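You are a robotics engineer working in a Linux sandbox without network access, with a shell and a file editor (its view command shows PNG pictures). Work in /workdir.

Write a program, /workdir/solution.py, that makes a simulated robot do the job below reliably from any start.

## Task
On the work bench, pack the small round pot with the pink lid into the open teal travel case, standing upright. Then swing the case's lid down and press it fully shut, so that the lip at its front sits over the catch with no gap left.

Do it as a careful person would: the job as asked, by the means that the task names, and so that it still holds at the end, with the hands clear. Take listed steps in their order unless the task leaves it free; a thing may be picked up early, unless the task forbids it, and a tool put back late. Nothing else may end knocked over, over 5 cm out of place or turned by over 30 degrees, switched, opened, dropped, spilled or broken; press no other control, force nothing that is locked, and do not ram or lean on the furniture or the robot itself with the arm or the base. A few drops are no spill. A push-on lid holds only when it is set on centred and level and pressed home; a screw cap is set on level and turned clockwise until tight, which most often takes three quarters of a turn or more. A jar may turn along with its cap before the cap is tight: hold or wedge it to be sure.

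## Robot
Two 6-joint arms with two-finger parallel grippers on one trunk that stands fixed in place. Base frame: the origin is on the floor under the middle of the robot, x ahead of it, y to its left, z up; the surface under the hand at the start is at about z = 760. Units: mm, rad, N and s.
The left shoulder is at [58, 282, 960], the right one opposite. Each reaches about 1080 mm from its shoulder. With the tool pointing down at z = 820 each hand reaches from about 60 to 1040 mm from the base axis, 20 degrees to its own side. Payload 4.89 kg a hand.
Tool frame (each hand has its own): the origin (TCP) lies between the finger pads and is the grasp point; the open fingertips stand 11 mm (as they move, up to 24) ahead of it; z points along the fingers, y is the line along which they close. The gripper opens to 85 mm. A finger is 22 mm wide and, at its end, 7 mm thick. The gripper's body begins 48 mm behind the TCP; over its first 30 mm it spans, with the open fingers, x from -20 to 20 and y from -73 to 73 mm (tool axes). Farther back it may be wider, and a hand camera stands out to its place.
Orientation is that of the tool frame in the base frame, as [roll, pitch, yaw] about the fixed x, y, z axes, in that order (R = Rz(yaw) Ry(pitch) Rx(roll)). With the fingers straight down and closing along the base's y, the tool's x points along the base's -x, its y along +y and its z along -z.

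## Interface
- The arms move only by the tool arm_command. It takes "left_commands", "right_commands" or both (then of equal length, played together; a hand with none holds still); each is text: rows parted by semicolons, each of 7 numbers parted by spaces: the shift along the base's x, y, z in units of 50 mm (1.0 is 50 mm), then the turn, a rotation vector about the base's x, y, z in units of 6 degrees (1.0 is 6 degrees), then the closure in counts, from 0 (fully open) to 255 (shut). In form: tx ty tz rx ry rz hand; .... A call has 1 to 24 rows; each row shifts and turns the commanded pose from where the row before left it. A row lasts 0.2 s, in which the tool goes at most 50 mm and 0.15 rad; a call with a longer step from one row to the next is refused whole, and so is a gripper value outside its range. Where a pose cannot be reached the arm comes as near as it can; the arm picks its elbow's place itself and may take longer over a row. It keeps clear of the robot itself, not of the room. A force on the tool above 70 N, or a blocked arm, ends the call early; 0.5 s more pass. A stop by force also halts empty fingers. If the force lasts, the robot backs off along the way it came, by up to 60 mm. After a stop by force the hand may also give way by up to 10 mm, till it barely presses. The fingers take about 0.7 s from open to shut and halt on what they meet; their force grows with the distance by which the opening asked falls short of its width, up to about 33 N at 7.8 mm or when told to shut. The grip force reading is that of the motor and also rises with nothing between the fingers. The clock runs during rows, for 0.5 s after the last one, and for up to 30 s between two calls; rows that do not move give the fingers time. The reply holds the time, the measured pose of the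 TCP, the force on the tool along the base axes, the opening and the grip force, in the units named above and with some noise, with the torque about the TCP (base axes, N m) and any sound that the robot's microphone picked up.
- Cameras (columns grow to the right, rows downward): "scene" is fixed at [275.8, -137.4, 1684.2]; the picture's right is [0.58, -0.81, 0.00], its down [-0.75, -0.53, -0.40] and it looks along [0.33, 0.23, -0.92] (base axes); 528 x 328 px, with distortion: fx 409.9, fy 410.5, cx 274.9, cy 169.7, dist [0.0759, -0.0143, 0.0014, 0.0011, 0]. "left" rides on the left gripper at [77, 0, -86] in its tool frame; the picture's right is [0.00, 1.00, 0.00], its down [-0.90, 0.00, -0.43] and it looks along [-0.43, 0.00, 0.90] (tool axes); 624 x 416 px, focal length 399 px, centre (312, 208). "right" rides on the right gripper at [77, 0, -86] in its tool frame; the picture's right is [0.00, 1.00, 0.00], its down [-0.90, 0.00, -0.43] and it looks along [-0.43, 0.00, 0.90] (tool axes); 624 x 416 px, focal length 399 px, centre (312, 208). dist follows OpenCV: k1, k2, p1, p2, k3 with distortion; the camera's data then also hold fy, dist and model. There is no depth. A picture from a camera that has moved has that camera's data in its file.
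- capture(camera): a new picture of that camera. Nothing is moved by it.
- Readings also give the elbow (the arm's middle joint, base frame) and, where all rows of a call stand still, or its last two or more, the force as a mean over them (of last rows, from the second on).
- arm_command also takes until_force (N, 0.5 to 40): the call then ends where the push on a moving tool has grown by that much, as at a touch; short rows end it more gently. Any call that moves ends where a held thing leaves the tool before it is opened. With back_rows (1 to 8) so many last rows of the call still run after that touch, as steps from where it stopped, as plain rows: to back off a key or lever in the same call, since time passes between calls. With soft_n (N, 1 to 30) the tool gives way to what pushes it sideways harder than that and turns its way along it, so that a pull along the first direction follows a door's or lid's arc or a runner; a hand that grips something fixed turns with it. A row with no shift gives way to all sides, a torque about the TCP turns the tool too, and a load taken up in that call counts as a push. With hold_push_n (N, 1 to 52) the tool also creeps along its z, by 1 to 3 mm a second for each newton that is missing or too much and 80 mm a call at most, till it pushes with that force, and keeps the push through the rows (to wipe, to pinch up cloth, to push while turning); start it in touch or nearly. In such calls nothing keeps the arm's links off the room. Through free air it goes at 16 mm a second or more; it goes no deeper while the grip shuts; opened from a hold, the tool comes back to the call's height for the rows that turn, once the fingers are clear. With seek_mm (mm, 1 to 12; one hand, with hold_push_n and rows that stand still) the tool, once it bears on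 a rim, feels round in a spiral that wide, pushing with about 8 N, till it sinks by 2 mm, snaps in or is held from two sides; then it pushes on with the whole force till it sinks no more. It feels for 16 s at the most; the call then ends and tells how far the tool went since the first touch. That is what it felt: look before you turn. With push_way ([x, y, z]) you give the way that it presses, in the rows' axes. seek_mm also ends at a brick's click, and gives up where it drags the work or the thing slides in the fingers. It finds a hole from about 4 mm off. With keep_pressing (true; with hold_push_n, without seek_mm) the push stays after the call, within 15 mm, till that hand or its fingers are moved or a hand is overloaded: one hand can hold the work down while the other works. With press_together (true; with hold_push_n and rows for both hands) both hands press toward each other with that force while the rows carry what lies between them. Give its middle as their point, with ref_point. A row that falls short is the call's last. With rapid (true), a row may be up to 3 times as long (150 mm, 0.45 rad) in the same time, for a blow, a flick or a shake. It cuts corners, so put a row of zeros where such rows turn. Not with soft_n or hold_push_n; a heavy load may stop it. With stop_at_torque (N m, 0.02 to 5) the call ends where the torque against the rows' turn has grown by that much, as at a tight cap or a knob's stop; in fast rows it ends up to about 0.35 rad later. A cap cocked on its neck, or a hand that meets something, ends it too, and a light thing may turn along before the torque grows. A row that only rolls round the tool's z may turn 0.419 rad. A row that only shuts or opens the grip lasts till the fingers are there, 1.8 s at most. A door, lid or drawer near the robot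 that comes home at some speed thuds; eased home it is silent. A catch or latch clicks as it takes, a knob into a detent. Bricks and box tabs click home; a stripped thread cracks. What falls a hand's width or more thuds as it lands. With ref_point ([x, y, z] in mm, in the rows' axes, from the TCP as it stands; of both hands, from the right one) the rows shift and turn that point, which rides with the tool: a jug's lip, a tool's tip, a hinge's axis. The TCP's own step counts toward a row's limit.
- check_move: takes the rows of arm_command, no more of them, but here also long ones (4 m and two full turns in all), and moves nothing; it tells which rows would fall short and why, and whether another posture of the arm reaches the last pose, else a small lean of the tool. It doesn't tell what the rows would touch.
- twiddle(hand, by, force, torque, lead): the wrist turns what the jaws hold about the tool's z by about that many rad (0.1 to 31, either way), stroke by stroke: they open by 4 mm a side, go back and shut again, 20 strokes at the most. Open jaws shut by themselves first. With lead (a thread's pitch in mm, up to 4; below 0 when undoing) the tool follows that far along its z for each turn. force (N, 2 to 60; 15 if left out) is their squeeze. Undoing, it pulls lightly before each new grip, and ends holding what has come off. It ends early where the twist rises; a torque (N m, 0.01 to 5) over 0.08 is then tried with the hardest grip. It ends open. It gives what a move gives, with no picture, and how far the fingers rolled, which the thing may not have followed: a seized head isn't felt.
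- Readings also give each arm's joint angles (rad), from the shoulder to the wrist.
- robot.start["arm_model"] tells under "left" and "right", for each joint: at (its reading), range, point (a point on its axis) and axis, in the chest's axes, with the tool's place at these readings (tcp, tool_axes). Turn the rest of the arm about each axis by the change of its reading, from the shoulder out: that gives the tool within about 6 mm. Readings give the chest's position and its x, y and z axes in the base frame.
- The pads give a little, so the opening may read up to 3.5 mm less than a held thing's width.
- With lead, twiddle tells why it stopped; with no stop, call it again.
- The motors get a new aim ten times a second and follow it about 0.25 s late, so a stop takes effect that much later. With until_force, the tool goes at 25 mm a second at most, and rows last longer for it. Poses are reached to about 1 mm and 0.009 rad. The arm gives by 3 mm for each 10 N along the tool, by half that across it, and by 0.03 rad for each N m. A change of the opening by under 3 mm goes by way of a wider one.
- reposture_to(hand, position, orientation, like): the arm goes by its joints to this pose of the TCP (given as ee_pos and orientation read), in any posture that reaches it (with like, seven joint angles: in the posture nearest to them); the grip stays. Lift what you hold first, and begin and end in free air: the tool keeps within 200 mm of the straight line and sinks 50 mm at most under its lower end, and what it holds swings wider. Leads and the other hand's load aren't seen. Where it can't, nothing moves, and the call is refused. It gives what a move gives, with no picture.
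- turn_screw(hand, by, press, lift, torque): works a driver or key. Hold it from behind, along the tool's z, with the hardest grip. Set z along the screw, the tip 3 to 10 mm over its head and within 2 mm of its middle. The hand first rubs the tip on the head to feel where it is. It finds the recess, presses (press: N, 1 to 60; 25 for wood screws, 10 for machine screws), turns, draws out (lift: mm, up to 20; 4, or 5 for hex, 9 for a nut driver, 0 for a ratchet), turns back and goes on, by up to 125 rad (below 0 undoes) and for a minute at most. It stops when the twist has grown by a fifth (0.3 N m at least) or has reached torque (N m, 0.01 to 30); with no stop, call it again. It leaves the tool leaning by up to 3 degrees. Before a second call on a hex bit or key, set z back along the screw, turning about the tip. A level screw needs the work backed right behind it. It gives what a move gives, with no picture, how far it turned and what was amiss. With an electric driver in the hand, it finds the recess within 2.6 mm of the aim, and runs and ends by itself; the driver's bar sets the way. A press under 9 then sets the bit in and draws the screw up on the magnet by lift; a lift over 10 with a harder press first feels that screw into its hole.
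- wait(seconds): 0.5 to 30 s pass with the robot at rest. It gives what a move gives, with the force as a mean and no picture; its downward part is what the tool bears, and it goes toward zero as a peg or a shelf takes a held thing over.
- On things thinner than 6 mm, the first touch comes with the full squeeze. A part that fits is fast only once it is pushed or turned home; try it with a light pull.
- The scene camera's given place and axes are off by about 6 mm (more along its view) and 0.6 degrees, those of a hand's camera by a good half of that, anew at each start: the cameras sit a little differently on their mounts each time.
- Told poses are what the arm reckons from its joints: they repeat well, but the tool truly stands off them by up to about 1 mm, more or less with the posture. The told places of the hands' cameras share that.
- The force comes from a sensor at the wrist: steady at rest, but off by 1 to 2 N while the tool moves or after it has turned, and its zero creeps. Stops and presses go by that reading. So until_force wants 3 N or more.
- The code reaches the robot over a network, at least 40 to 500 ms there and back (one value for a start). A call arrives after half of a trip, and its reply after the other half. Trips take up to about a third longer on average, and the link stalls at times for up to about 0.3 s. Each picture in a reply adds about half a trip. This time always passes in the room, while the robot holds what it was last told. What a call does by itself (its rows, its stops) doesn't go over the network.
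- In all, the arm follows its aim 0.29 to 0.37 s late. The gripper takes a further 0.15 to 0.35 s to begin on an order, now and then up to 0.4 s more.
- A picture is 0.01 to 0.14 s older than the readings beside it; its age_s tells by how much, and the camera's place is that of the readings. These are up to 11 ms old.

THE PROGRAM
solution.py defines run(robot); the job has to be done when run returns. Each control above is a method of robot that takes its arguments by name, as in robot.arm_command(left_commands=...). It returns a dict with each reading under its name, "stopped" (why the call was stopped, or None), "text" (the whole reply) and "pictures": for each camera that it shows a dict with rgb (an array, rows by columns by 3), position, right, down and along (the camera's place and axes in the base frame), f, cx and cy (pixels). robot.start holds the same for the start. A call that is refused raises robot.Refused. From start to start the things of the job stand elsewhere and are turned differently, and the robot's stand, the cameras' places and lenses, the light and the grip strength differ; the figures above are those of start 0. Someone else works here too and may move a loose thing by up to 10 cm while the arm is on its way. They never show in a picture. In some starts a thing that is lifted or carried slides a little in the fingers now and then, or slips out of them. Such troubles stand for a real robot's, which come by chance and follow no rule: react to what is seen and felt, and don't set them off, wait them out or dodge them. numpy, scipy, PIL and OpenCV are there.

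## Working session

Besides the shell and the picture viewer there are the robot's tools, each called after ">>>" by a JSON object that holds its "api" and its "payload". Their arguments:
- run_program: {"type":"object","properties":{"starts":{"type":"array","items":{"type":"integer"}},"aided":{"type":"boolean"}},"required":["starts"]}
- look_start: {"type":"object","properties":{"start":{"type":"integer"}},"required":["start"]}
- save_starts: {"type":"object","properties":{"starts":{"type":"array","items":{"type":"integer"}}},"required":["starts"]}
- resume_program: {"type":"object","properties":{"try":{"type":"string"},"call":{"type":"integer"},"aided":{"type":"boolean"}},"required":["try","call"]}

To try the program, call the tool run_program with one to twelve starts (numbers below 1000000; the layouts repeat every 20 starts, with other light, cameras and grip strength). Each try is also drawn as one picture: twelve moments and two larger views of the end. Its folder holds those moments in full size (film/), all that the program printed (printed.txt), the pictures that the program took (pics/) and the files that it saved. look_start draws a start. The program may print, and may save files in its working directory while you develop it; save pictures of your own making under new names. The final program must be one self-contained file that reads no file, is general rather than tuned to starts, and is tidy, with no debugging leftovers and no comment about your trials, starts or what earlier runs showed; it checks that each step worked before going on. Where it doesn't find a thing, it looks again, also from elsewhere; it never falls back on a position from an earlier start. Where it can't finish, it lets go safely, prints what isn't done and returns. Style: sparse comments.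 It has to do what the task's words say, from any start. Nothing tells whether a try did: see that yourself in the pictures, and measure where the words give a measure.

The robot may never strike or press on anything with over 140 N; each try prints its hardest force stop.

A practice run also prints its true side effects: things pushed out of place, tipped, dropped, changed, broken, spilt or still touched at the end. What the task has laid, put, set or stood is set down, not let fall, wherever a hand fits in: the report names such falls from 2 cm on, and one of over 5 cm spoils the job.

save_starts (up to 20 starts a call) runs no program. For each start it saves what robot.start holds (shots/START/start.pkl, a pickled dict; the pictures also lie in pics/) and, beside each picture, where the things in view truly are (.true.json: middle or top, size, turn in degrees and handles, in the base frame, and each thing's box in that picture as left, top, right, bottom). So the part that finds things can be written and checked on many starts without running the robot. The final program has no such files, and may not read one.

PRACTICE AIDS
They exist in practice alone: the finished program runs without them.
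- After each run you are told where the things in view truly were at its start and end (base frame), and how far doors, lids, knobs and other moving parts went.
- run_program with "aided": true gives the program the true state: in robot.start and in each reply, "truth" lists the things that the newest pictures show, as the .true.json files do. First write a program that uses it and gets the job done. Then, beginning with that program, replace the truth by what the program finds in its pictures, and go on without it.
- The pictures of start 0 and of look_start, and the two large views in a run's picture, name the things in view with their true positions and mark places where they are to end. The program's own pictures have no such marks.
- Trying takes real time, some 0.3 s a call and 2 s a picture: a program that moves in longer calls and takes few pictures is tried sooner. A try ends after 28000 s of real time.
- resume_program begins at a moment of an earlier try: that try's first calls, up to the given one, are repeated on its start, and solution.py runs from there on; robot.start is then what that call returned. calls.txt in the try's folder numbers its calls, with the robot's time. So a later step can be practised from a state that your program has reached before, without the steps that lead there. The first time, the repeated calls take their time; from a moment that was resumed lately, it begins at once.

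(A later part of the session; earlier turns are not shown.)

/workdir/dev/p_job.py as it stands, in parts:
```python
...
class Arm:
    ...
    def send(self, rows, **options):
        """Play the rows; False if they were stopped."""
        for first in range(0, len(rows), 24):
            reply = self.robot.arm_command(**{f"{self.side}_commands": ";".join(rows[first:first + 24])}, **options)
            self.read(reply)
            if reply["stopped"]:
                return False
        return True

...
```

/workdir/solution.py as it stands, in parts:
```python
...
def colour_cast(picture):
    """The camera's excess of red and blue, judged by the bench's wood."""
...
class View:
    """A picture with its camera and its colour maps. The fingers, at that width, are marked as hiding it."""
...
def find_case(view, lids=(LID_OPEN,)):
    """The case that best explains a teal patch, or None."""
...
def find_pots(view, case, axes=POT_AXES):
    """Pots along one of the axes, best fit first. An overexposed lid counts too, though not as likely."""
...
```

>>> {"api": "run_program", "payload": {"starts": [220,221,222,223,224,225,226,227,228,229]}}

```text
start 220: the program ran to its end; ended at 152 s after 76 calls; force stops 0; side effects: none; picture: runs/026_start220/film.png
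truly, at the start (base frame, mm): pink-lidded travel pot middle [531.0, 150.0, 777.0], turned 180.0 degrees; case top [591.0, -20.0, 764.0], turned 180.0 degrees; travel case lid middle [591.0, -107.0, 872.0], turned to 108.0 degrees (shut 0.0, open 108.0); large white pump head middle [632.0, 210.0, 992.0], slid to -0.0 (shut 0.0, open 14.0); large white pump top middle [635.0, 205.0, 869.0], turned -146.0 degrees; white spray button middle [620.0, 350.0, 871.0], slid to -0.0 (shut 0.0, open 5.0); clear spray cover middle [620.0, 350.0, 867.0], turned 165.0 degrees; travel case snap lip middle [591.0, -122.0, 935.0], slid to -0.0 (shut 0.0, open 2.0); white spray top middle [620.0, 350.0, 813.0], turned 165.0 degrees; small orange pump middle [625.0, 435.0, 871.0], slid to -0.0 (shut 0.0, open 6.0); large white-topped pump bottle middle [635.0, 205.0, 858.0], turned -146.0 degrees; orange pump top middle [620.0, 435.0, 812.0], turned 4.0 degrees; small white-topped spray bottle middle [620.0, 350.0, 805.0], turned 165.0 degrees; pink spray button middle [620.0, 520.0, 871.0], slid to -0.0 (shut 0.0, open 5.0); clear spray cover middle [620.0, 520.0, 867.0], turned -170.0 degrees; green screw cap middle [890.0, 210.0, 930.0], turned -90.0 degrees
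truly, at the end (base frame, mm): case top [591.0, -20.0, 764.0], turned -180.0 degrees; travel case lid middle [591.0, -19.0, 810.0], turned to -0.0 degrees (shut 0.0, open 108.0); large white pump head middle [632.0, 210.0, 992.0], slid to -0.0 (shut 0.0, open 14.0); large white pump top middle [635.0, 205.0, 869.0], turned -146.0 degrees; small white-topped spray bottle middle [620.0, 350.0, 805.0], turned 165.0 degrees; large white-topped pump bottle middle [635.0, 205.0, 858.0], turned -146.0 degrees
truly, parts that move: travel case lid turns from 0 (shut) to 108 (open) degrees: 108 at the start, -0 to 108 on the way, -0 at the end; large white pump head slides from 0 (shut) to 14 (open) mm: -0 at the start, -0 to -0 on the way, -0 at the end; white spray button slides from 0 (shut) to 5 (open) mm: -0 at the start, -0 to -0 on the way, -0 at the end; travel case snap lip slides from 0 (shut) to 2 (open) mm: -0 at the start, -0 to 0.4 on the way, 0 at the end; small orange pump slides from 0 (shut) to 6 (open) mm: -0 at the start, -0 to -0 on the way, -0 at the end; pink spray button slides from 0 (shut) to 5 (open) mm: -0 at the start, -0 to -0 on the way, -0 at the end

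start 221: the program ran to its end; ended at 126 s after 74 calls; force stops 0; side effects: none; picture: runs/026_start221/film.png
truly, at the start (base frame, mm): case top [540.0, -119.0, 764.0], turned 180.0 degrees; travel case lid middle [540.0, -206.0, 872.0], turned to 108.0 degrees (shut 0.0, open 108.0); large white pump head middle [632.0, 160.0, 992.0], slid to -0.0 (shut 0.0, open 14.0); large white pump top middle [635.0, 155.0, 869.0], turned -146.0 degrees; travel case snap lip middle [540.0, -221.0, 935.0], slid to -0.0 (shut 0.0, open 2.0); large white-topped pump bottle middle [635.0, 155.0, 858.0], turned -146.0 degrees; white spray button middle [620.0, 300.0, 871.0], slid to -0.0 (shut 0.0, open 5.0); pink pot lid middle [480.0, 51.0, 791.0], turned 180.0 degrees; clear spray cover middle [620.0, 300.0, 867.0], turned 165.0 degrees; blue cleaning cloth middle [642.0, -312.0, 763.0], its own corners [[538.0, -214.0, 763.0], [542.0, -411.0, 763.0], [741.0, -407.0, 763.0], [736.0, -210.0, 764.0]], 100% lying open; white spray top middle [620.0, 300.0, 813.0], turned 165.0 degrees; small white-topped spray bottle middle [620.0, 300.0, 805.0], turned 165.0 degrees; green screw cap middle [890.0, 160.0, 930.0], turned -90.0 degrees; travel case middle [540.0, -119.0, 784.0], turned 180.0 degrees; orange pump top middle [620.0, 385.0, 812.0], turned 4.0 degrees; sponge middle [870.0, -300.0, 776.0]
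truly, at the end (base frame, mm): case top [540.0, -120.0, 764.0], turned -180.0 degrees; travel case lid middle [540.0, -118.0, 810.0], turned to -0.0 degrees (shut 0.0, open 108.0); small orange pump middle [625.0, 385.0, 871.0], slid to -0.0 (shut 0.0, open 6.0); large white pump head middle [632.0, 160.0, 992.0], slid to -0.0 (shut 0.0, open 14.0); white spray button middle [620.0, 300.0, 871.0], slid to -0.0 (shut 0.0, open 5.0); clear spray cover middle [620.0, 300.0, 867.0], turned 165.0 degrees; pink spray button middle [620.0, 470.0, 871.0], slid to -0.0 (shut 0.0, open 5.0); clear spray cover middle [620.0, 470.0, 867.0], turned -170.0 degrees; orange pump top middle [620.0, 385.0, 812.0], turned 4.0 degrees; white spray top middle [620.0, 300.0, 813.0], turned 165.0 degrees; pink spray top middle [620.0, 470.0, 813.0], turned -170.0 degrees; large white pump top middle [635.0, 155.0, 869.0], turned -146.0 degrees; small orange-topped lotion bottle middle [620.0, 385.0, 805.0], turned 4.0 degrees; small white-topped spray bottle middle [620.0, 300.0, 805.0], turned 165.0 degrees; small pink-topped spray bottle middle [620.0, 470.0, 805.0], turned -170.0 degrees; large white-topped pump bottle middle [635.0, 155.0, 858.0], turned -146.0 degrees
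truly, parts that move: travel case lid turns from 0 (shut) to 108 (open) degrees: 108 at the start, -0 to 108 on the way, -0 at the end; large white pump head slides from 0 (shut) to 14 (open) mm: -0 at the start, -0 to -0 on the way, -0 at the end; travel case snap lip slides from 0 (shut) to 2 (open) mm: -0 at the start, -0 to 0.4 on the way, 0 at the end; white spray button slides from 0 (shut) to 5 (open) mm: -0 at the start, -0 to -0 on the way, -0 at the end; small orange pump slides from 0 (shut) to 6 (open) mm: -0 at the start, -0 to -0 on the way, -0 at the end; pink spray button slides from 0 (shut) to 5 (open) mm: -0 at the start, -0 to -0 on the way, -0 at the end

start 222: the program ran to its end; ended at 137 s after 74 calls; force stops 0; side effects: none; picture: runs/026_start222/film.png
truly, at the start (base frame, mm): pink-lidded travel pot middle [450.0, 150.0, 777.0], turned 180.0 degrees; case top [499.0, -50.0, 764.0], turned -170.0 degrees; travel case lid middle [514.0, -136.0, 872.0], turned to 108.0 degrees (shut 0.0, open 108.0); large white pump head middle [632.0, 210.0, 992.0], slid to -0.0 (shut 0.0, open 14.0); large white pump top middle [635.0, 205.0, 869.0], turned -146.0 degrees; travel case snap lip middle [517.0, -150.0, 935.0], slid to -0.0 (shut 0.0, open 2.0); large white-topped pump bottle middle [635.0, 205.0, 858.0], turned -146.0 degrees; white spray button middle [620.0, 350.0, 871.0], slid to -0.0 (shut 0.0, open 5.0); clear spray cover middle [620.0, 350.0, 867.0], turned 165.0 degrees; blue cleaning cloth middle [642.0, -262.0, 763.0], its own corners [[538.0, -164.0, 763.0], [542.0, -361.0, 763.0], [741.0, -357.0, 763.0], [736.0, -160.0, 764.0]], 100% lying open; pink pot lid middle [450.0, 150.0, 791.0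], turned 180.0 degrees; white spray top middle [620.0, 350.0, 813.0], turned 165.0 degrees; small orange pump middle [625.0, 435.0, 871.0], slid to -0.0 (shut 0.0, open 6.0); small white-topped spray bottle middle [620.0, 350.0, 805.0], turned 165.0 degrees; sponge middle [870.0, -250.0, 776.0]; orange pump top middle [620.0, 435.0, 812.0], turned 4.0 degrees
truly, at the end (base frame, mm): pink-lidded travel pot middle [499.0, -50.0, 781.0], turned 101.0 degrees; case top [499.0, -50.0, 764.0], turned -170.0 degrees; travel case lid middle [499.0, -49.0, 810.0], turned to -0.0 degrees (shut 0.0, open 108.0); large white pump head middle [632.0, 210.0, 992.0], slid to -0.0 (shut 0.0, open 14.0); white spray button middle [620.0, 350.0, 871.0], slid to -0.0 (shut 0.0, open 5.0); clear spray cover middle [620.0, 350.0, 867.0], turned 165.0 degrees; small orange pump middle [625.0, 435.0, 871.0], slid to -0.0 (shut 0.0, open 6.0); large white pump top middle [635.0, 205.0, 869.0], turned -146.0 degrees; white spray top middle [620.0, 350.0, 813.0], turned 165.0 degrees; orange pump top middle [620.0, 435.0, 812.0], turned 4.0 degrees; pink spray button middle [620.0, 520.0, 871.0], slid to -0.0 (shut 0.0, open 5.0); clear spray cover middle [620.0, 520.0, 867.0], turned -170.0 degrees; pink spray top middle [620.0, 520.0, 813.0], turned -170.0 degrees; small white-topped spray bottle middle [620.0, 350.0, 805.0], turned 165.0 degrees; small orange-topped lotion bottle middle [620.0, 435.0, 805.0], turned 4.0 degrees; large white-topped pump bottle middle [635.0, 205.0, 858.0], turned -146.0 degrees
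truly, parts that move: travel case lid turns from 0 (shut) to 108 (open) degrees: 108 at the start, -0 to 108 on the way, -0 at the end; large white pump head slides from 0 (shut) to 14 (open) mm: -0 at the start, -0 to -0 on the way, -0 at the end; travel case snap lip slides from 0 (shut) to 2 (open) mm: -0 at the start, -0 to 0.5 on the way, 0 at the end; white spray button slides from 0 (shut) to 5 (open) mm: -0 at the start, -0 to -0 on the way, -0 at the end; small orange pump slides from 0 (shut) to 6 (open) mm: -0 at the start, -0 to -0 on the way, -0 at the end; pink spray button slides from 0 (shut) to 5 (open) mm: -0 at the start, -0 to -0 on the way, -0 at the end

start 223: the program ran to its end; ended at 140 s after 78 calls; force stops 0; side effects: none; picture: runs/026_start223/film.png
truly, at the start (base frame, mm): pink-lidded travel pot middle [480.0, 160.0, 777.0], turned 180.0 degrees; case top [540.0, -10.0, 764.0], turned 180.0 degrees; travel case lid middle [540.0, -97.0, 872.0], turned to 108.0 degrees (shut 0.0, open 108.0); large white pump head middle [632.0, 260.0, 992.0], slid to -0.0 (shut 0.0, open 14.0); large white pump top middle [635.0, 255.0, 869.0], turned -146.0 degrees; travel case snap lip middle [540.0, -112.0, 935.0], slid to -0.0 (shut 0.0, open 2.0); large white-topped pump bottle middle [635.0, 255.0, 858.0], turned -146.0 degrees; white spray button middle [620.0, 400.0, 871.0], slid to -0.0 (shut 0.0, open 5.0); clear spray cover middle [620.0, 400.0, 867.0], turned 165.0 degrees; pink pot lid middle [480.0, 160.0, 791.0], turned 180.0 degrees; white spray top middle [620.0, 400.0, 813.0], turned 165.0 degrees; small orange pump middle [626.0, 485.0, 871.0], slid to -0.0 (shut 0.0, open 6.0); small white-topped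 spray bottle middle [620.0, 400.0, 805.0], turned 165.0 degrees; orange pump top middle [620.0, 485.0, 812.0], turned 4.0 degrees; blue cleaning cloth middle [643.0, -212.0, 763.0], its own corners [[538.0, -114.0, 763.0], [542.0, -311.0, 763.0], [741.0, -307.0, 763.0], [736.0, -110.0, 764.0]], 100% lying open; small orange-topped lotion bottle middle [620.0, 485.0, 805.0], turned 4.0 degrees
truly, at the end (base frame, mm): case top [540.0, -10.0, 764.0], turned -180.0 degrees; travel case lid middle [540.0, -9.0, 810.0], turned to -0.0 degrees (shut 0.0, open 108.0); large white pump head middle [632.0, 260.0, 992.0], slid to -0.0 (shut 0.0, open 14.0); large white pump top middle [635.0, 255.0, 869.0], turned -146.0 degrees; white spray button middle [620.0, 400.0, 871.0], slid to -0.0 (shut 0.0, open 5.0); clear spray cover middle [620.0, 400.0, 867.0], turned 165.0 degrees; small orange pump middle [626.0, 485.0, 871.0], slid to -0.0 (shut 0.0, open 6.0); white spray top middle [620.0, 400.0, 813.0], turned 165.0 degrees; orange pump top middle [620.0, 485.0, 812.0], turned 4.0 degrees; large white-topped pump bottle middle [635.0, 255.0, 858.0], turned -146.0 degrees; small white-topped spray bottle middle [620.0, 400.0, 805.0], turned 165.0 degrees; pink spray top middle [620.0, 570.0, 813.0], turned -170.0 degrees; small orange-topped lotion bottle middle [620.0, 485.0, 805.0], turned 4.0 degrees; small pink-topped spray bottle middle [620.0, 570.0, 805.0], turned -170.0 degrees
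truly, parts that move: travel case lid turns from 0 (shut) to 108 (open) degrees: 108 at the start, -0 to 108 on the way, -0 at the end; large white pump head slides from 0 (shut) to 14 (open) mm: -0 at the start, -0 to -0 on the way, -0 at the end; travel case snap lip slides from 0 (shut) to 2 (open) mm: -0 at the start, -0 to 0.5 on the way, 0 at the end; white spray button slides from 0 (shut) to 5 (open) mm: -0 at the start, -0 to -0 on the way, -0 at the end; small orange pump slides from 0 (shut) to 6 (open) mm: -0 at the start, -0 to -0 on the way, -0 at the end; pink spray button slides from 0 (shut) to 5 (open) mm: -0 at the start, -0 to -0 on the way, -0 at the end; blue spray button slides from 0 (shut) to 5 (open) mm: -0 at the start, -0 to -0 on the way, -0 at the end

start 224: the program ran to its end; ended at 149 s after 76 calls; force stops 0; side effects: none; picture: runs/026_start224/film.png
truly, at the start (base frame, mm): pink-lidded travel pot middle [409.0, 100.0, 777.0], turned 180.0 degrees; case top [469.0, -70.0, 764.0], turned 180.0 degrees; travel case lid middle [469.0, -157.0, 872.0], turned to 108.0 degrees (shut 0.0, open 108.0); large white pump head middle [632.0, 160.0, 992.0], slid to -0.0 (shut 0.0, open 14.0); large white pump top middle [635.0, 155.0, 869.0], turned -146.0 degrees; large white-topped pump bottle middle [635.0, 155.0, 858.0], turned -146.0 degrees; travel case snap lip middle [469.0, -172.0, 935.0], slid to -0.0 (shut 0.0, open 2.0); white spray button middle [620.0, 300.0, 871.0], slid to -0.0 (shut 0.0, open 5.0); clear spray cover middle [620.0, 300.0, 867.0], turned 165.0 degrees; white spray top middle [620.0, 300.0, 813.0], turned 165.0 degrees; pink pot lid middle [409.0, 100.0, 791.0], turned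 180.0 degrees; small white-topped spray bottle middle [620.0, 300.0, 805.0], turned 165.0 degrees; small orange pump middle [625.0, 385.0, 871.0], slid to -0.0 (shut 0.0, open 6.0); orange pump top middle [620.0, 385.0, 812.0], turned 4.0 degrees; blue cleaning cloth middle [642.0, -312.0, 763.0], its own corners [[538.0, -214.0, 763.0], [542.0, -411.0, 763.0], [741.0, -407.0, 763.0], [736.0, -210.0, 764.0]], 100% lying open; small orange-topped lotion bottle middle [620.0, 385.0, 805.0], turned 4.0 degrees
truly, at the end (base frame, mm): case top [469.0, -70.0, 764.0], turned -180.0 degrees; travel case lid middle [469.0, -69.0, 810.0], turned to -0.0 degrees (shut 0.0, open 108.0); small orange pump middle [625.0, 385.0, 871.0], slid to -0.0 (shut 0.0, open 6.0); large white pump head middle [632.0, 160.0, 992.0], slid to -0.0 (shut 0.0, open 14.0); white spray button middle [620.0, 300.0, 871.0], slid to -0.0 (shut 0.0, open 5.0); clear spray cover middle [620.0, 300.0, 867.0], turned 165.0 degrees; pink spray button middle [620.0, 470.0, 871.0], slid to -0.0 (shut 0.0, open 5.0); clear spray cover middle [620.0, 470.0, 867.0], turned -170.0 degrees; orange pump top middle [620.0, 385.0, 812.0], turned 4.0 degrees; white spray top middle [620.0, 300.0, 813.0], turned 165.0 degrees; pink spray top middle [620.0, 470.0, 813.0], turned -170.0 degrees; large white pump top middle [635.0, 155.0, 869.0], turned -146.0 degrees; small orange-topped lotion bottle middle [620.0, 385.0, 805.0], turned 4.0 degrees; small white-topped spray bottle middle [620.0, 300.0, 805.0], turned 165.0 degrees; small pink-topped spray bottle middle [620.0, 470.0, 805.0], turned -170.0 degrees; large white-topped pump bottle middle [635.0, 155.0, 858.0], turned -146.0 degrees
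truly, parts that move: travel case lid turns from 0 (shut) to 108 (open) degrees: 108 at the start, -0 to 108 on the way, -0 at the end; large white pump head slides from 0 (shut) to 14 (open) mm: -0 at the start, -0 to -0 on the way, -0 at the end; travel case snap lip slides from 0 (shut) to 2 (open) mm: -0 at the start, -0 to 0.4 on the way, 0 at the end; white spray button slides from 0 (shut) to 5 (open) mm: -0 at the start, -0 to -0 on the way, -0 at the end; small orange pump slides from 0 (shut) to 6 (open) mm: -0 at the start, -0 to -0 on the way, -0 at the end; pink spray button slides from 0 (shut) to 5 (open) mm: -0 at the start, -0 to -0 on the way, -0 at the end

start 225: the program ran to its end; ended at 123 s after 74 calls; force stops 0; side effects: none; picture: runs/026_start225/film.png
truly, at the start (base frame, mm): pink-lidded travel pot middle [480.0, 183.0, 777.0], turned 180.0 degrees; case top [544.0, -38.0, 764.0], turned -170.0 degrees; travel case lid middle [560.0, -124.0, 872.0], turned to 108.0 degrees (shut 0.0, open 108.0); large white pump head middle [632.0, 210.0, 992.0], slid to -0.0 (shut 0.0, open 14.0); travel case snap lip middle [562.0, -138.0, 935.0], slid to -0.0 (shut 0.0, open 2.0); large white pump top middle [635.0, 205.0, 869.0], turned -146.0 degrees; white spray button middle [620.0, 350.0, 871.0], slid to -0.0 (shut 0.0, open 5.0); clear spray cover middle [620.0, 350.0, 867.0], turned 165.0 degrees; large white-topped pump bottle middle [635.0, 205.0, 858.0], turned -146.0 degrees; white spray top middle [620.0, 350.0, 813.0], turned 165.0 degrees; small orange pump middle [625.0, 435.0, 871.0], slid to -0.0 (shut 0.0, open 6.0); blue cleaning cloth middle [642.0, -262.0, 763.0], its own corners [[538.0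, -164.0, 763.0], [542.0, -361.0, 763.0], [741.0, -357.0, 763.0], [736.0, -160.0, 764.0]], 100% lying open; orange pump top middle [620.0, 435.0, 812.0], turned 4.0 degrees; small white-topped spray bottle middle [620.0, 350.0, 805.0], turned 165.0 degrees; pink pot lid middle [480.0, 183.0, 791.0], turned 180.0 degrees; pink spray button middle [620.0, 520.0, 871.0], slid to -0.0 (shut 0.0, open 5.0)
truly, at the end (base frame, mm): case top [544.0, -38.0, 764.0], turned -170.0 degrees; travel case lid middle [544.0, -37.0, 810.0], turned to -0.0 degrees (shut 0.0, open 108.0); large white pump head middle [632.0, 210.0, 992.0], slid to -0.0 (shut 0.0, open 14.0); white spray button middle [620.0, 350.0, 871.0], slid to -0.0 (shut 0.0, open 5.0); clear spray cover middle [620.0, 350.0, 867.0], turned 165.0 degrees; small orange pump middle [625.0, 435.0, 871.0], slid to -0.0 (shut 0.0, open 6.0); large white pump top middle [635.0, 205.0, 869.0], turned -146.0 degrees; white spray top middle [620.0, 350.0, 813.0], turned 165.0 degrees; orange pump top middle [620.0, 435.0, 812.0], turned 4.0 degrees; small white-topped spray bottle middle [620.0, 350.0, 805.0], turned 165.0 degrees; small orange-topped lotion bottle middle [620.0, 435.0, 805.0], turned 4.0 degrees; large white-topped pump bottle middle [635.0, 205.0, 858.0], turned -146.0 degrees
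truly, parts that move: travel case lid turns from 0 (shut) to 108 (open) degrees: 108 at the start, -0 to 108 on the way, -0 at the end; large white pump head slides from 0 (shut) to 14 (open) mm: -0 at the start, -0 to -0 on the way, -0 at the end; travel case snap lip slides from 0 (shut) to 2 (open) mm: -0 at the start, -0 to 0.5 on the way, 0 at the end; white spray button slides from 0 (shut) to 5 (open) mm: -0 at the start, -0 to -0 on the way, -0 at the end; small orange pump slides from 0 (shut) to 6 (open) mm: -0 at the start, -0 to -0 on the way, -0 at the end; pink spray button slides from 0 (shut) to 5 (open) mm: -0 at the start, -0 to -0 on the way, -0 at the end

start 226: the program ran to its end; ended at 148 s after 74 calls; force stops 0; side effects: none; picture: runs/026_start226/film.png
truly, at the start (base frame, mm): pink-lidded travel pot middle [295.0, 100.0, 777.0], turned 180.0 degrees; case top [342.0, -93.0, 764.0], turned 172.0 degrees; travel case lid middle [331.0, -179.0, 872.0], turned to 108.0 degrees (shut 0.0, open 108.0); large white pump head middle [631.0, 160.0, 992.0], slid to -0.0 (shut 0.0, open 14.0); large white pump top middle [635.0, 155.0, 869.0], turned -146.0 degrees; white spray button middle [620.0, 300.0, 871.0], slid to -0.0 (shut 0.0, open 5.0); clear spray cover middle [620.0, 300.0, 867.0], turned 165.0 degrees; large white-topped pump bottle middle [635.0, 155.0, 858.0], turned -146.0 degrees; white spray top middle [620.0, 300.0, 813.0], turned 165.0 degrees; travel case snap lip middle [329.0, -193.0, 935.0], slid to -0.0 (shut 0.0, open 2.0); small orange pump middle [625.0, 385.0, 871.0], slid to -0.0 (shut 0.0, open 6.0); small white-topped spray bottle middle [620.0, 300.0, 805.0], turned 165.0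 degrees; orange pump top middle [620.0, 385.0, 812.0], turned 4.0 degrees; small orange-topped lotion bottle middle [620.0, 385.0, 805.0], turned 4.0 degrees; pink spray button middle [620.0, 470.0, 871.0], slid to -0.0 (shut 0.0, open 5.0); blue cleaning cloth middle [643.0, -312.0, 763.0], its own corners [[538.0, -214.0, 763.0], [542.0, -411.0, 763.0], [741.0, -407.0, 763.0], [736.0, -210.0, 764.0]], 100% lying open
truly, at the end (base frame, mm): pink-lidded travel pot middle [341.0, -97.0, 781.0], turned 82.0 degrees; case top [342.0, -93.0, 764.0], turned 173.0 degrees; travel case lid middle [342.0, -91.0, 810.0], turned to -0.0 degrees (shut 0.0, open 108.0); small orange pump middle [625.0, 385.0, 871.0], slid to -0.0 (shut 0.0, open 6.0); large white pump head middle [631.0, 160.0, 992.0], slid to -0.0 (shut 0.0, open 14.0); white spray button middle [620.0, 300.0, 871.0], slid to -0.0 (shut 0.0, open 5.0); pink spray button middle [620.0, 470.0, 871.0], slid to -0.0 (shut 0.0, open 5.0); orange pump top middle [620.0, 385.0, 812.0], turned 4.0 degrees; white spray top middle [620.0, 300.0, 813.0], turned 165.0 degrees; pink spray top middle [620.0, 470.0, 813.0], turned -170.0 degrees; large white pump top middle [635.0, 155.0, 869.0], turned -146.0 degrees; white pot lid middle [565.0, 470.0, 791.0], turned 180.0 degrees; small orange-topped lotion bottle middle [620.0, 385.0, 805.0], turned 4.0 degrees; small white-topped spray bottle middle [620.0, 300.0, 805.0], turned 165.0 degrees; white-lidded travel pot middle [565.0, 470.0, 777.0], turned 180.0 degrees; small pink-topped spray bottle middle [620.0, 470.0, 805.0], turned -170.0 degrees
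truly, parts that move: travel case lid turns from 0 (shut) to 108 (open) degrees: 108 at the start, -0 to 108 on the way, -0 at the end; large white pump head slides from 0 (shut) to 14 (open) mm: -0 at the start, -0 to -0 on the way, -0 at the end; white spray button slides from 0 (shut) to 5 (open) mm: -0 at the start, -0 to -0 on the way, -0 at the end; travel case snap lip slides from 0 (shut) to 2 (open) mm: -0 at the start, -0 to 0.4 on the way, 0 at the end; small orange pump slides from 0 (shut) to 6 (open) mm: -0 at the start, -0 to -0 on the way, -0 at the end; pink spray button slides from 0 (shut) to 5 (open) mm: -0 at the start, -0 to -0 on the way, -0 at the end

start 227: the program ran to its end; ended at 122 s after 74 calls; force stops 0; side effects: none; picture: runs/026_start227/film.png
truly, at the start (base frame, mm): case top [540.0, 20.0, 764.0], turned 180.0 degrees; travel case lid middle [540.0, -67.0, 872.0], turned to 108.0 degrees (shut 0.0, open 108.0); large white pump head middle [632.0, 210.0, 992.0], slid to -0.0 (shut 0.0, open 14.0); large white pump top middle [635.0, 205.0, 869.0], turned -146.0 degrees; white spray button middle [620.0, 350.0, 871.0], slid to -0.0 (shut 0.0, open 5.0); clear spray cover middle [620.0, 350.0, 867.0], turned 165.0 degrees; large white-topped pump bottle middle [635.0, 205.0, 858.0], turned -146.0 degrees; white spray top middle [620.0, 350.0, 813.0], turned 165.0 degrees; small orange pump middle [625.0, 435.0, 871.0], slid to -0.0 (shut 0.0, open 6.0); travel case snap lip middle [540.0, -82.0, 935.0], slid to -0.0 (shut 0.0, open 2.0); orange pump top middle [620.0, 435.0, 812.0], turned 4.0 degrees; small white-topped spray bottle middle [620.0, 350.0, 805.0], turned 165.0 degrees; green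 screw cap middle [890.0, 210.0, 930.0], turned -90.0 degrees; white screw cap middle [900.0, 330.0, 930.0], turned -96.0 degrees; pink spray button middle [620.0, 520.0, 871.0], slid to -0.0 (shut 0.0, open 5.0); clear spray cover middle [620.0, 520.0, 867.0], turned -170.0 degrees
truly, at the end (base frame, mm): case top [540.0, 20.0, 764.0], turned -180.0 degrees; travel case lid middle [540.0, 21.0, 810.0], turned to -0.0 degrees (shut 0.0, open 108.0); large white pump head middle [632.0, 210.0, 992.0], slid to -0.0 (shut 0.0, open 14.0); white spray button middle [620.0, 350.0, 871.0], slid to -0.0 (shut 0.0, open 5.0); clear spray cover middle [620.0, 350.0, 867.0], turned 165.0 degrees; small orange pump middle [625.0, 435.0, 871.0], slid to -0.0 (shut 0.0, open 6.0); large white pump top middle [635.0, 205.0, 869.0], turned -146.0 degrees; white spray top middle [620.0, 350.0, 813.0], turned 165.0 degrees; orange pump top middle [620.0, 435.0, 812.0], turned 4.0 degrees; pink spray button middle [620.0, 520.0, 871.0], slid to -0.0 (shut 0.0, open 5.0); pink spray top middle [620.0, 520.0, 813.0], turned -170.0 degrees; small white-topped spray bottle middle [620.0, 350.0, 805.0], turned 165.0 degrees; small orange-topped lotion bottle middle [620.0, 435.0, 805.0], turned 4.0 degrees; large white-topped pump bottle middle [635.0, 205.0, 858.0], turned -146.0 degrees; small pink-topped spray bottle middle [620.0, 520.0, 805.0], turned -170.0 degrees
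truly, parts that move: travel case lid turns from 0 (shut) to 108 (open) degrees: 108 at the start, -0 to 108 on the way, -0 at the end; large white pump head slides from 0 (shut) to 14 (open) mm: -0 at the start, -0 to -0 on the way, -0 at the end; white spray button slides from 0 (shut) to 5 (open) mm: -0 at the start, -0 to -0 on the way, -0 at the end; small orange pump slides from 0 (shut) to 6 (open) mm: -0 at the start, -0 to -0 on the way, -0 at the end; travel case snap lip slides from 0 (shut) to 2 (open) mm: -0 at the start, -0 to 0.4 on the way, 0 at the end; pink spray button slides from 0 (shut) to 5 (open) mm: -0 at the start, -0 to -0 on the way, -0 at the end

start 228: the program ran to its end; ended at 125 s after 74 calls; force stops 0; side effects: none; picture: runs/026_start228/film.png
truly, at the start (base frame, mm): pink-lidded travel pot middle [435.0, 150.0, 777.0], turned 180.0 degrees; case top [495.0, -20.0, 764.0], turned 180.0 degrees; travel case lid middle [495.0, -107.0, 872.0], turned to 108.0 degrees (shut 0.0, open 108.0); large white pump head middle [632.0, 210.0, 992.0], slid to -0.0 (shut 0.0, open 14.0); large white pump top middle [635.0, 205.0, 869.0], turned -146.0 degrees; large white-topped pump bottle middle [635.0, 205.0, 858.0], turned -146.0 degrees; travel case snap lip middle [495.0, -122.0, 935.0], slid to -0.0 (shut 0.0, open 2.0); white spray button middle [620.0, 350.0, 871.0], slid to -0.0 (shut 0.0, open 5.0); clear spray cover middle [620.0, 350.0, 867.0], turned 165.0 degrees; pink pot lid middle [435.0, 150.0, 791.0], turned 180.0 degrees; white spray top middle [620.0, 350.0, 813.0], turned 165.0 degrees; small white-topped spray bottle middle [620.0, 350.0, 805.0], turned 165.0 degrees; small orange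 pump middle [625.0, 435.0, 871.0], slid to -0.0 (shut 0.0, open 6.0); orange pump top middle [620.0, 435.0, 812.0], turned 4.0 degrees; travel case middle [495.0, -20.0, 784.0], turned 180.0 degrees; small orange-topped lotion bottle middle [620.0, 435.0, 805.0], turned 4.0 degrees
truly, at the end (base frame, mm): case top [495.0, -20.0, 764.0], turned -180.0 degrees; travel case lid middle [495.0, -19.0, 810.0], turned to -0.0 degrees (shut 0.0, open 108.0); large white pump head middle [632.0, 210.0, 992.0], slid to -0.0 (shut 0.0, open 14.0); white spray button middle [620.0, 350.0, 871.0], slid to -0.0 (shut 0.0, open 5.0); clear spray cover middle [620.0, 350.0, 867.0], turned 165.0 degrees; small orange pump middle [625.0, 435.0, 871.0], slid to -0.0 (shut 0.0, open 6.0); large white pump top middle [635.0, 205.0, 869.0], turned -146.0 degrees; white spray top middle [620.0, 350.0, 813.0], turned 165.0 degrees; orange pump top middle [620.0, 435.0, 812.0], turned 4.0 degrees; pink spray button middle [620.0, 520.0, 871.0], slid to -0.0 (shut 0.0, open 5.0); clear spray cover middle [620.0, 520.0, 867.0], turned -170.0 degrees; pink spray top middle [620.0, 520.0, 813.0], turned -170.0 degrees; small white-topped spray bottle middle [620.0, 350.0, 805.0], turned 165.0 degrees; small orange-topped lotion bottle middle [620.0, 435.0, 805.0], turned 4.0 degrees; large white-topped pump bottle middle [635.0, 205.0, 858.0], turned -146.0 degrees; small pink-topped spray bottle middle [620.0, 520.0, 805.0], turned -170.0 degrees
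truly, parts that move: travel case lid turns from 0 (shut) to 108 (open) degrees: 108 at the start, -0 to 108 on the way, -0 at the end; large white pump head slides from 0 (shut) to 14 (open) mm: -0 at the start, -0 to -0 on the way, -0 at the end; travel case snap lip slides from 0 (shut) to 2 (open) mm: -0 at the start, -0 to 0.3 on the way, 0 at the end; white spray button slides from 0 (shut) to 5 (open) mm: -0 at the start, -0 to -0 on the way, -0 at the end; small orange pump slides from 0 (shut) to 6 (open) mm: -0 at the start, -0 to -0 on the way, -0 at the end; pink spray button slides from 0 (shut) to 5 (open) mm: -0 at the start, -0 to -0 on the way, -0 at the end

start 229: the program ran to its end; ended at 153 s after 74 calls; force stops 0; side effects: none; picture: runs/026_start229/film.png
truly, at the start (base frame, mm): pink-lidded travel pot middle [400.0, 150.0, 777.0], turned 180.0 degrees; case top [460.0, -20.0, 764.0], turned -180.0 degrees; travel case lid middle [460.0, -107.0, 872.0], turned to 108.0 degrees (shut 0.0, open 108.0); large white pump head middle [581.0, 210.0, 992.0], slid to -0.0 (shut 0.0, open 14.0); travel case snap lip middle [460.0, -121.0, 935.0], slid to -0.0 (shut 0.0, open 2.0); large white pump top middle [585.0, 205.0, 869.0], turned -146.0 degrees; white spray button middle [570.0, 350.0, 871.0], slid to -0.0 (shut 0.0, open 5.0); clear spray cover middle [570.0, 350.0, 867.0], turned 165.0 degrees; large white-topped pump bottle middle [585.0, 205.0, 858.0], turned -146.0 degrees; white spray top middle [570.0, 350.0, 813.0], turned 165.0 degrees; small orange pump middle [575.0, 435.0, 871.0], slid to -0.0 (shut 0.0, open 6.0); orange pump top middle [570.0, 435.0, 812.0], turned 4.0 degrees; small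 white-topped spray bottle middle [570.0, 350.0, 805.0], turned 165.0 degrees; blue cleaning cloth middle [593.0, -262.0, 763.0], its own corners [[488.0, -164.0, 763.0], [492.0, -361.0, 763.0], [691.0, -357.0, 763.0], [686.0, -160.0, 764.0]], 100% lying open; pink spray button middle [570.0, 520.0, 871.0], slid to -0.0 (shut 0.0, open 5.0); clear spray cover middle [570.0, 520.0, 867.0], turned -170.0 degrees
truly, at the end (base frame, mm): case top [460.0, -20.0, 764.0], turned -180.0 degrees; travel case lid middle [460.0, -19.0, 810.0], turned to -0.0 degrees (shut 0.0, open 108.0); large white pump head middle [581.0, 210.0, 992.0], slid to -0.0 (shut 0.0, open 14.0); white spray button middle [570.0, 350.0, 871.0], slid to -0.0 (shut 0.0, open 5.0); small orange pump middle [575.0, 435.0, 871.0], slid to -0.0 (shut 0.0, open 6.0); large white pump top middle [585.0, 205.0, 869.0], turned -146.0 degrees; white spray top middle [570.0, 350.0, 813.0], turned 165.0 degrees; orange pump top middle [570.0, 435.0, 812.0], turned 4.0 degrees; pink spray button middle [570.0, 520.0, 871.0], slid to -0.0 (shut 0.0, open 5.0); pink spray top middle [570.0, 520.0, 813.0], turned -170.0 degrees; small white-topped spray bottle middle [570.0, 350.0, 805.0], turned 165.0 degrees; small orange-topped lotion bottle middle [570.0, 435.0, 805.0], turned 4.0 degrees; large white-topped pump bottle middle [585.0, 205.0, 858.0], turned -146.0 degrees; small pink-topped spray bottle middle [570.0, 520.0, 805.0], turned -170.0 degrees; blue cleaning cloth middle [593.0, -262.0, 763.0], its own corners [[488.0, -164.0, 763.0], [492.0, -361.0, 763.0], [691.0, -357.0, 763.0], [686.0, -160.0, 764.0]], 100% lying open; white pot lid middle [670.0, 520.0, 791.0], turned 180.0 degrees
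truly, parts that move: travel case lid turns from 0 (shut) to 108 (open) degrees: 108 at the start, -0 to 108 on the way, -0 at the end; large white pump head slides from 0 (shut) to 14 (open) mm: -0 at the start, -0 to -0 on the way, -0 at the end; travel case snap lip slides from 0 (shut) to 2 (open) mm: -0 at the start, -0 to 0.5 on the way, 0 at the end; white spray button slides from 0 (shut) to 5 (open) mm: -0 at the start, -0 to -0 on the way, -0 at the end; small orange pump slides from 0 (shut) to 6 (open) mm: -0 at the start, -0 to -0 on the way, -0 at the end; pink spray button slides from 0 (shut) to 5 (open) mm: -0 at the start, -0 to -0 on the way, -0 at the end
```

```bash
cd /workdir && cat > dev/montage_end.py <<'EOF'
import glob, sys, json
import numpy as np, cv2
def tile(p, label):
    im = cv2.imread(p)
    h, w = im.shape[:2]
    c = im[h//2-125:h//2+125, w//2-150:w//2+150].copy()
    cv2.putText(c, label, (4, 16), cv2.FONT_HERSHEY_SIMPLEX, 0.5, (255,255,255), 2)
    cv2.putText(c, label, (4, 16), cv2.FONT_HERSHEY_SIMPLEX, 0.5, (0,0,0), 1)
    return c
for name, run, starts in (("a", "025", range(210,220)), ("b", "026", range(220,230))):
    rows = []
    for group in (starts[:5], starts[5:]):
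        pots, ends = [], []
        for s in group:
            d = f"runs/{run}_start{s}/pics"
            pots.append(tile(sorted(glob.glob(d+"/*_left.png"))[-2], f"{s} packed"))
            ends.append(tile(sorted(glob.glob(d+"/*_right.png"))[-1], f"{s} end"))
        rows += [np.hstack(pots), np.hstack(ends)]
    cv2.imwrite(f"dev/end_{name}.png", np.vstack(rows))
EOF
python3 dev/montage_end.py; cat runs/026_start22*/printed.txt runs/025_start21*/printed.txt | wc -c; for s in 220 223 224; do echo == $s; cut -d' ' -f4 runs/026_start$s/calls.txt | tr '\n' ' ' | sed 's/arm_command/A/g; s/capture/C/g; s/wait/W/g'; echo; done; echo == 221; cut -d' ' -f4 runs/026_start221/calls.txt | tr '\n' ' ' | sed 's/arm_command/A/g; s/capture/C/g; s/wait/W/g'; echo; for s in 220 221 223 224; do ls runs/026_start$s/pics/*.png | xargs -n1 basename | sed 's/.png//' | tr '\n' ' '; echo; done
```

```text
0
== 220
A C A C C A C A C A C C A A A C A C A C A W A W C A C A C A W A W A A A A A A C A C A C C A A C A A C A A A A A A C A A A A A A A A A A A A A A A A C A 
== 223
A C A C C A C A C A C A C C A A A C A C A C A W A W C A C A C A W A W A A A A A A C A C A C C A A C A A C A A A A A A C A A A A A A A A A A A A A A A A C A 
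== 224
A C A C C A C A C A C C A A A C A C A C A W A W C A C A C A W A W A A A A A A C A C A C C A A C A A C A A A A A A C A A A A A A A A A A A A A A A A C A 
== 221
A C A C C A C A C C A A A C A C A C A W A W C A C A C A W A W A A A A A A C A C A C C A A C A A C A A A A A A C A A A A A A A A A A A A A A A A C A 
000_left 000_right 000_scene 002_scene 004_right 005_scene 007_left 010_left 012_left 013_right 019_left 022_left 024_left 030_right 033_right 036_right 051_right 053_left 056_left 057_right 061_right 065_right 075_right 096_right 
000_left 000_right 000_scene 002_scene 004_right 005_scene 007_left 010_left 011_right 016_left 018_left 021_left 027_right 029_right 032_right 046_right 048_left 051_left 052_right 056_right 060_right 069_right 090_right 
000_left 000_right 000_scene 002_scene 004_right 005_scene 007_left 010_left 012_left 015_left 016_right 021_left 023_left 026_left 032_right 034_right 037_right 051_right 053_left 056_left 057_right 061_right 065_right 075_right 096_right 
000_left 000_right 000_scene 002_scene 004_right 005_scene 007_left 010_left 012_left 013_right 019_left 022_left 024_left 030_right 033_right 035_right 050_right 053_left 055_left 056_right 060_right 064_right 074_right 095_right 
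```

View /workdir/dev/end_b.png

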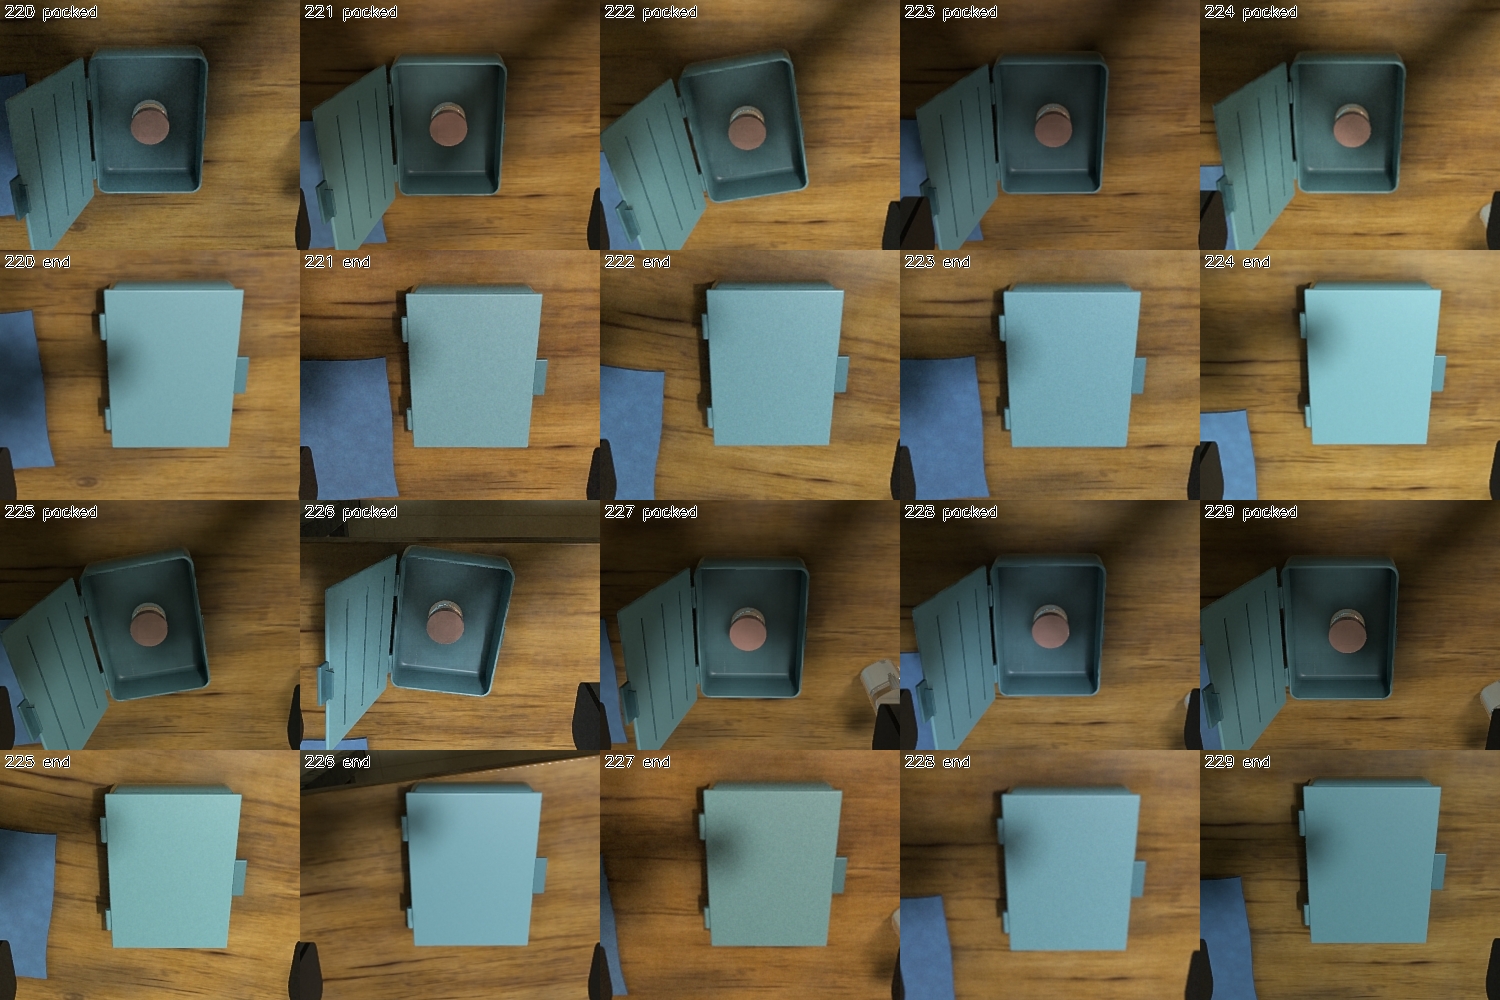

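View /workdir/dev/end_a.png

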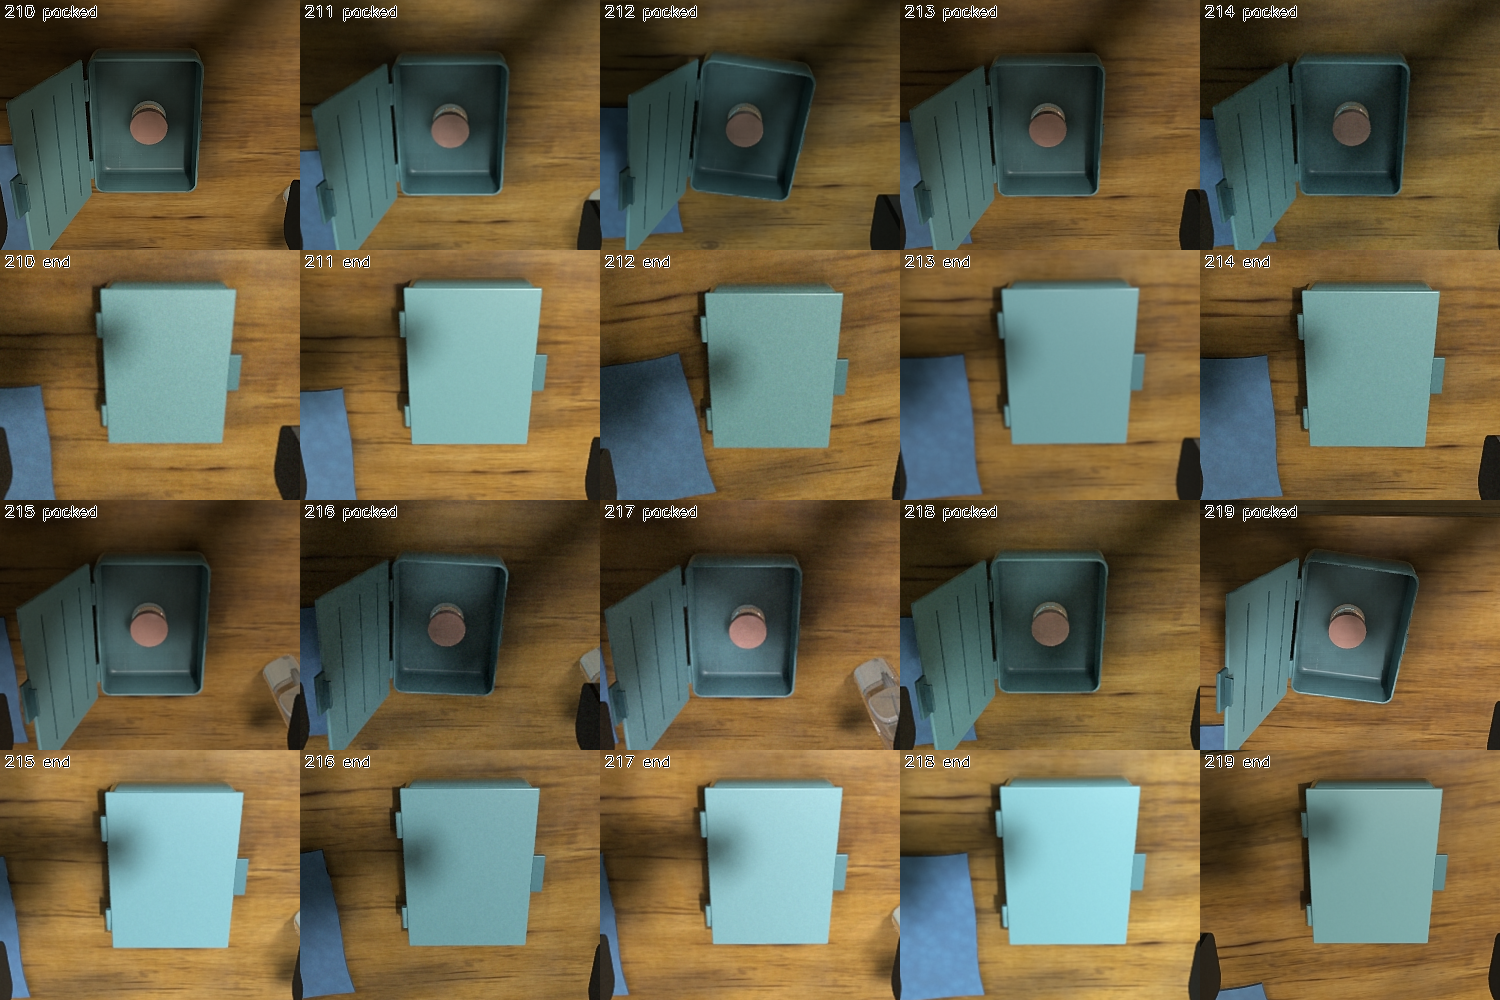

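```bash
cd /workdir && md5sum solution.py runs/026_start220/solution.py && cat > dev/why_extra.py <<'EOF'
import sys, json, glob, numpy as np, cv2
sys.path.insert(0, "/workdir")
sys.dont_write_bytecode = True
import solution as S
from PIL import Image
def pic(p):
    d = json.load(open(p[:-4] + ".json"))
    d["rgb"] = np.array(Image.open(p).convert("RGB"))
    return d
rows = []
for s in (220, 223, 224):
    d = f"runs/026_start{s}/pics/"
    sc = pic(d + "005_scene.png")
    v = S.View(sc, S.colour_cast(sc))
    case = S.find_case(v)
    print(s, "scene pots:", [(np.round(p.middle).tolist(), round(float(p.fit), 2), bool(p.likely)) for p in S.find_pots(v, case)])
    ims = [cv2.resize(cv2.imread(d + "005_scene.png"), (480, 298)), cv2.resize(cv2.imread(d + "007_left.png"), (447, 298)), cv2.resize(cv2.imread(d + "012_left.png"), (447, 298))]
    rows.append(np.hstack(ims))
cv2.imwrite("dev/extra.png", np.vstack(rows))
EOF
python3 dev/why_extra.py
```

```text
ad0f2700420eeedf0291743cebc46ac6  solution.py
ad0f2700420eeedf0291743cebc46ac6  runs/026_start220/solution.py
220 scene pots: [([519.0, 139.0, 778.0], 1.27, False), ([644.0, 189.0, 778.0], 1.26, False)]
223 scene pots: [([649.0, 642.0, 782.0], 1.26, True), ([471.0, 165.0, 778.0], 1.25, True), ([717.0, 363.0, 782.0], 0.6, False)]
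224 scene pots: [([405.0, 101.0, 778.0], 1.03, False), ([103.0, -346.0, 782.0], 0.96, False), ([677.0, 474.0, 778.0], 0.82, False), ([678.0, 473.0, 778.0], 0.8, False), ([745.0, 204.0, 782.0], 0.79, False), ([745.0, 205.0, 782.0], 0.78, False), ([192.0, 99.0, 782.0], 0.59, False), ([748.0, 271.0, 782.0], 0.48, False)]
```

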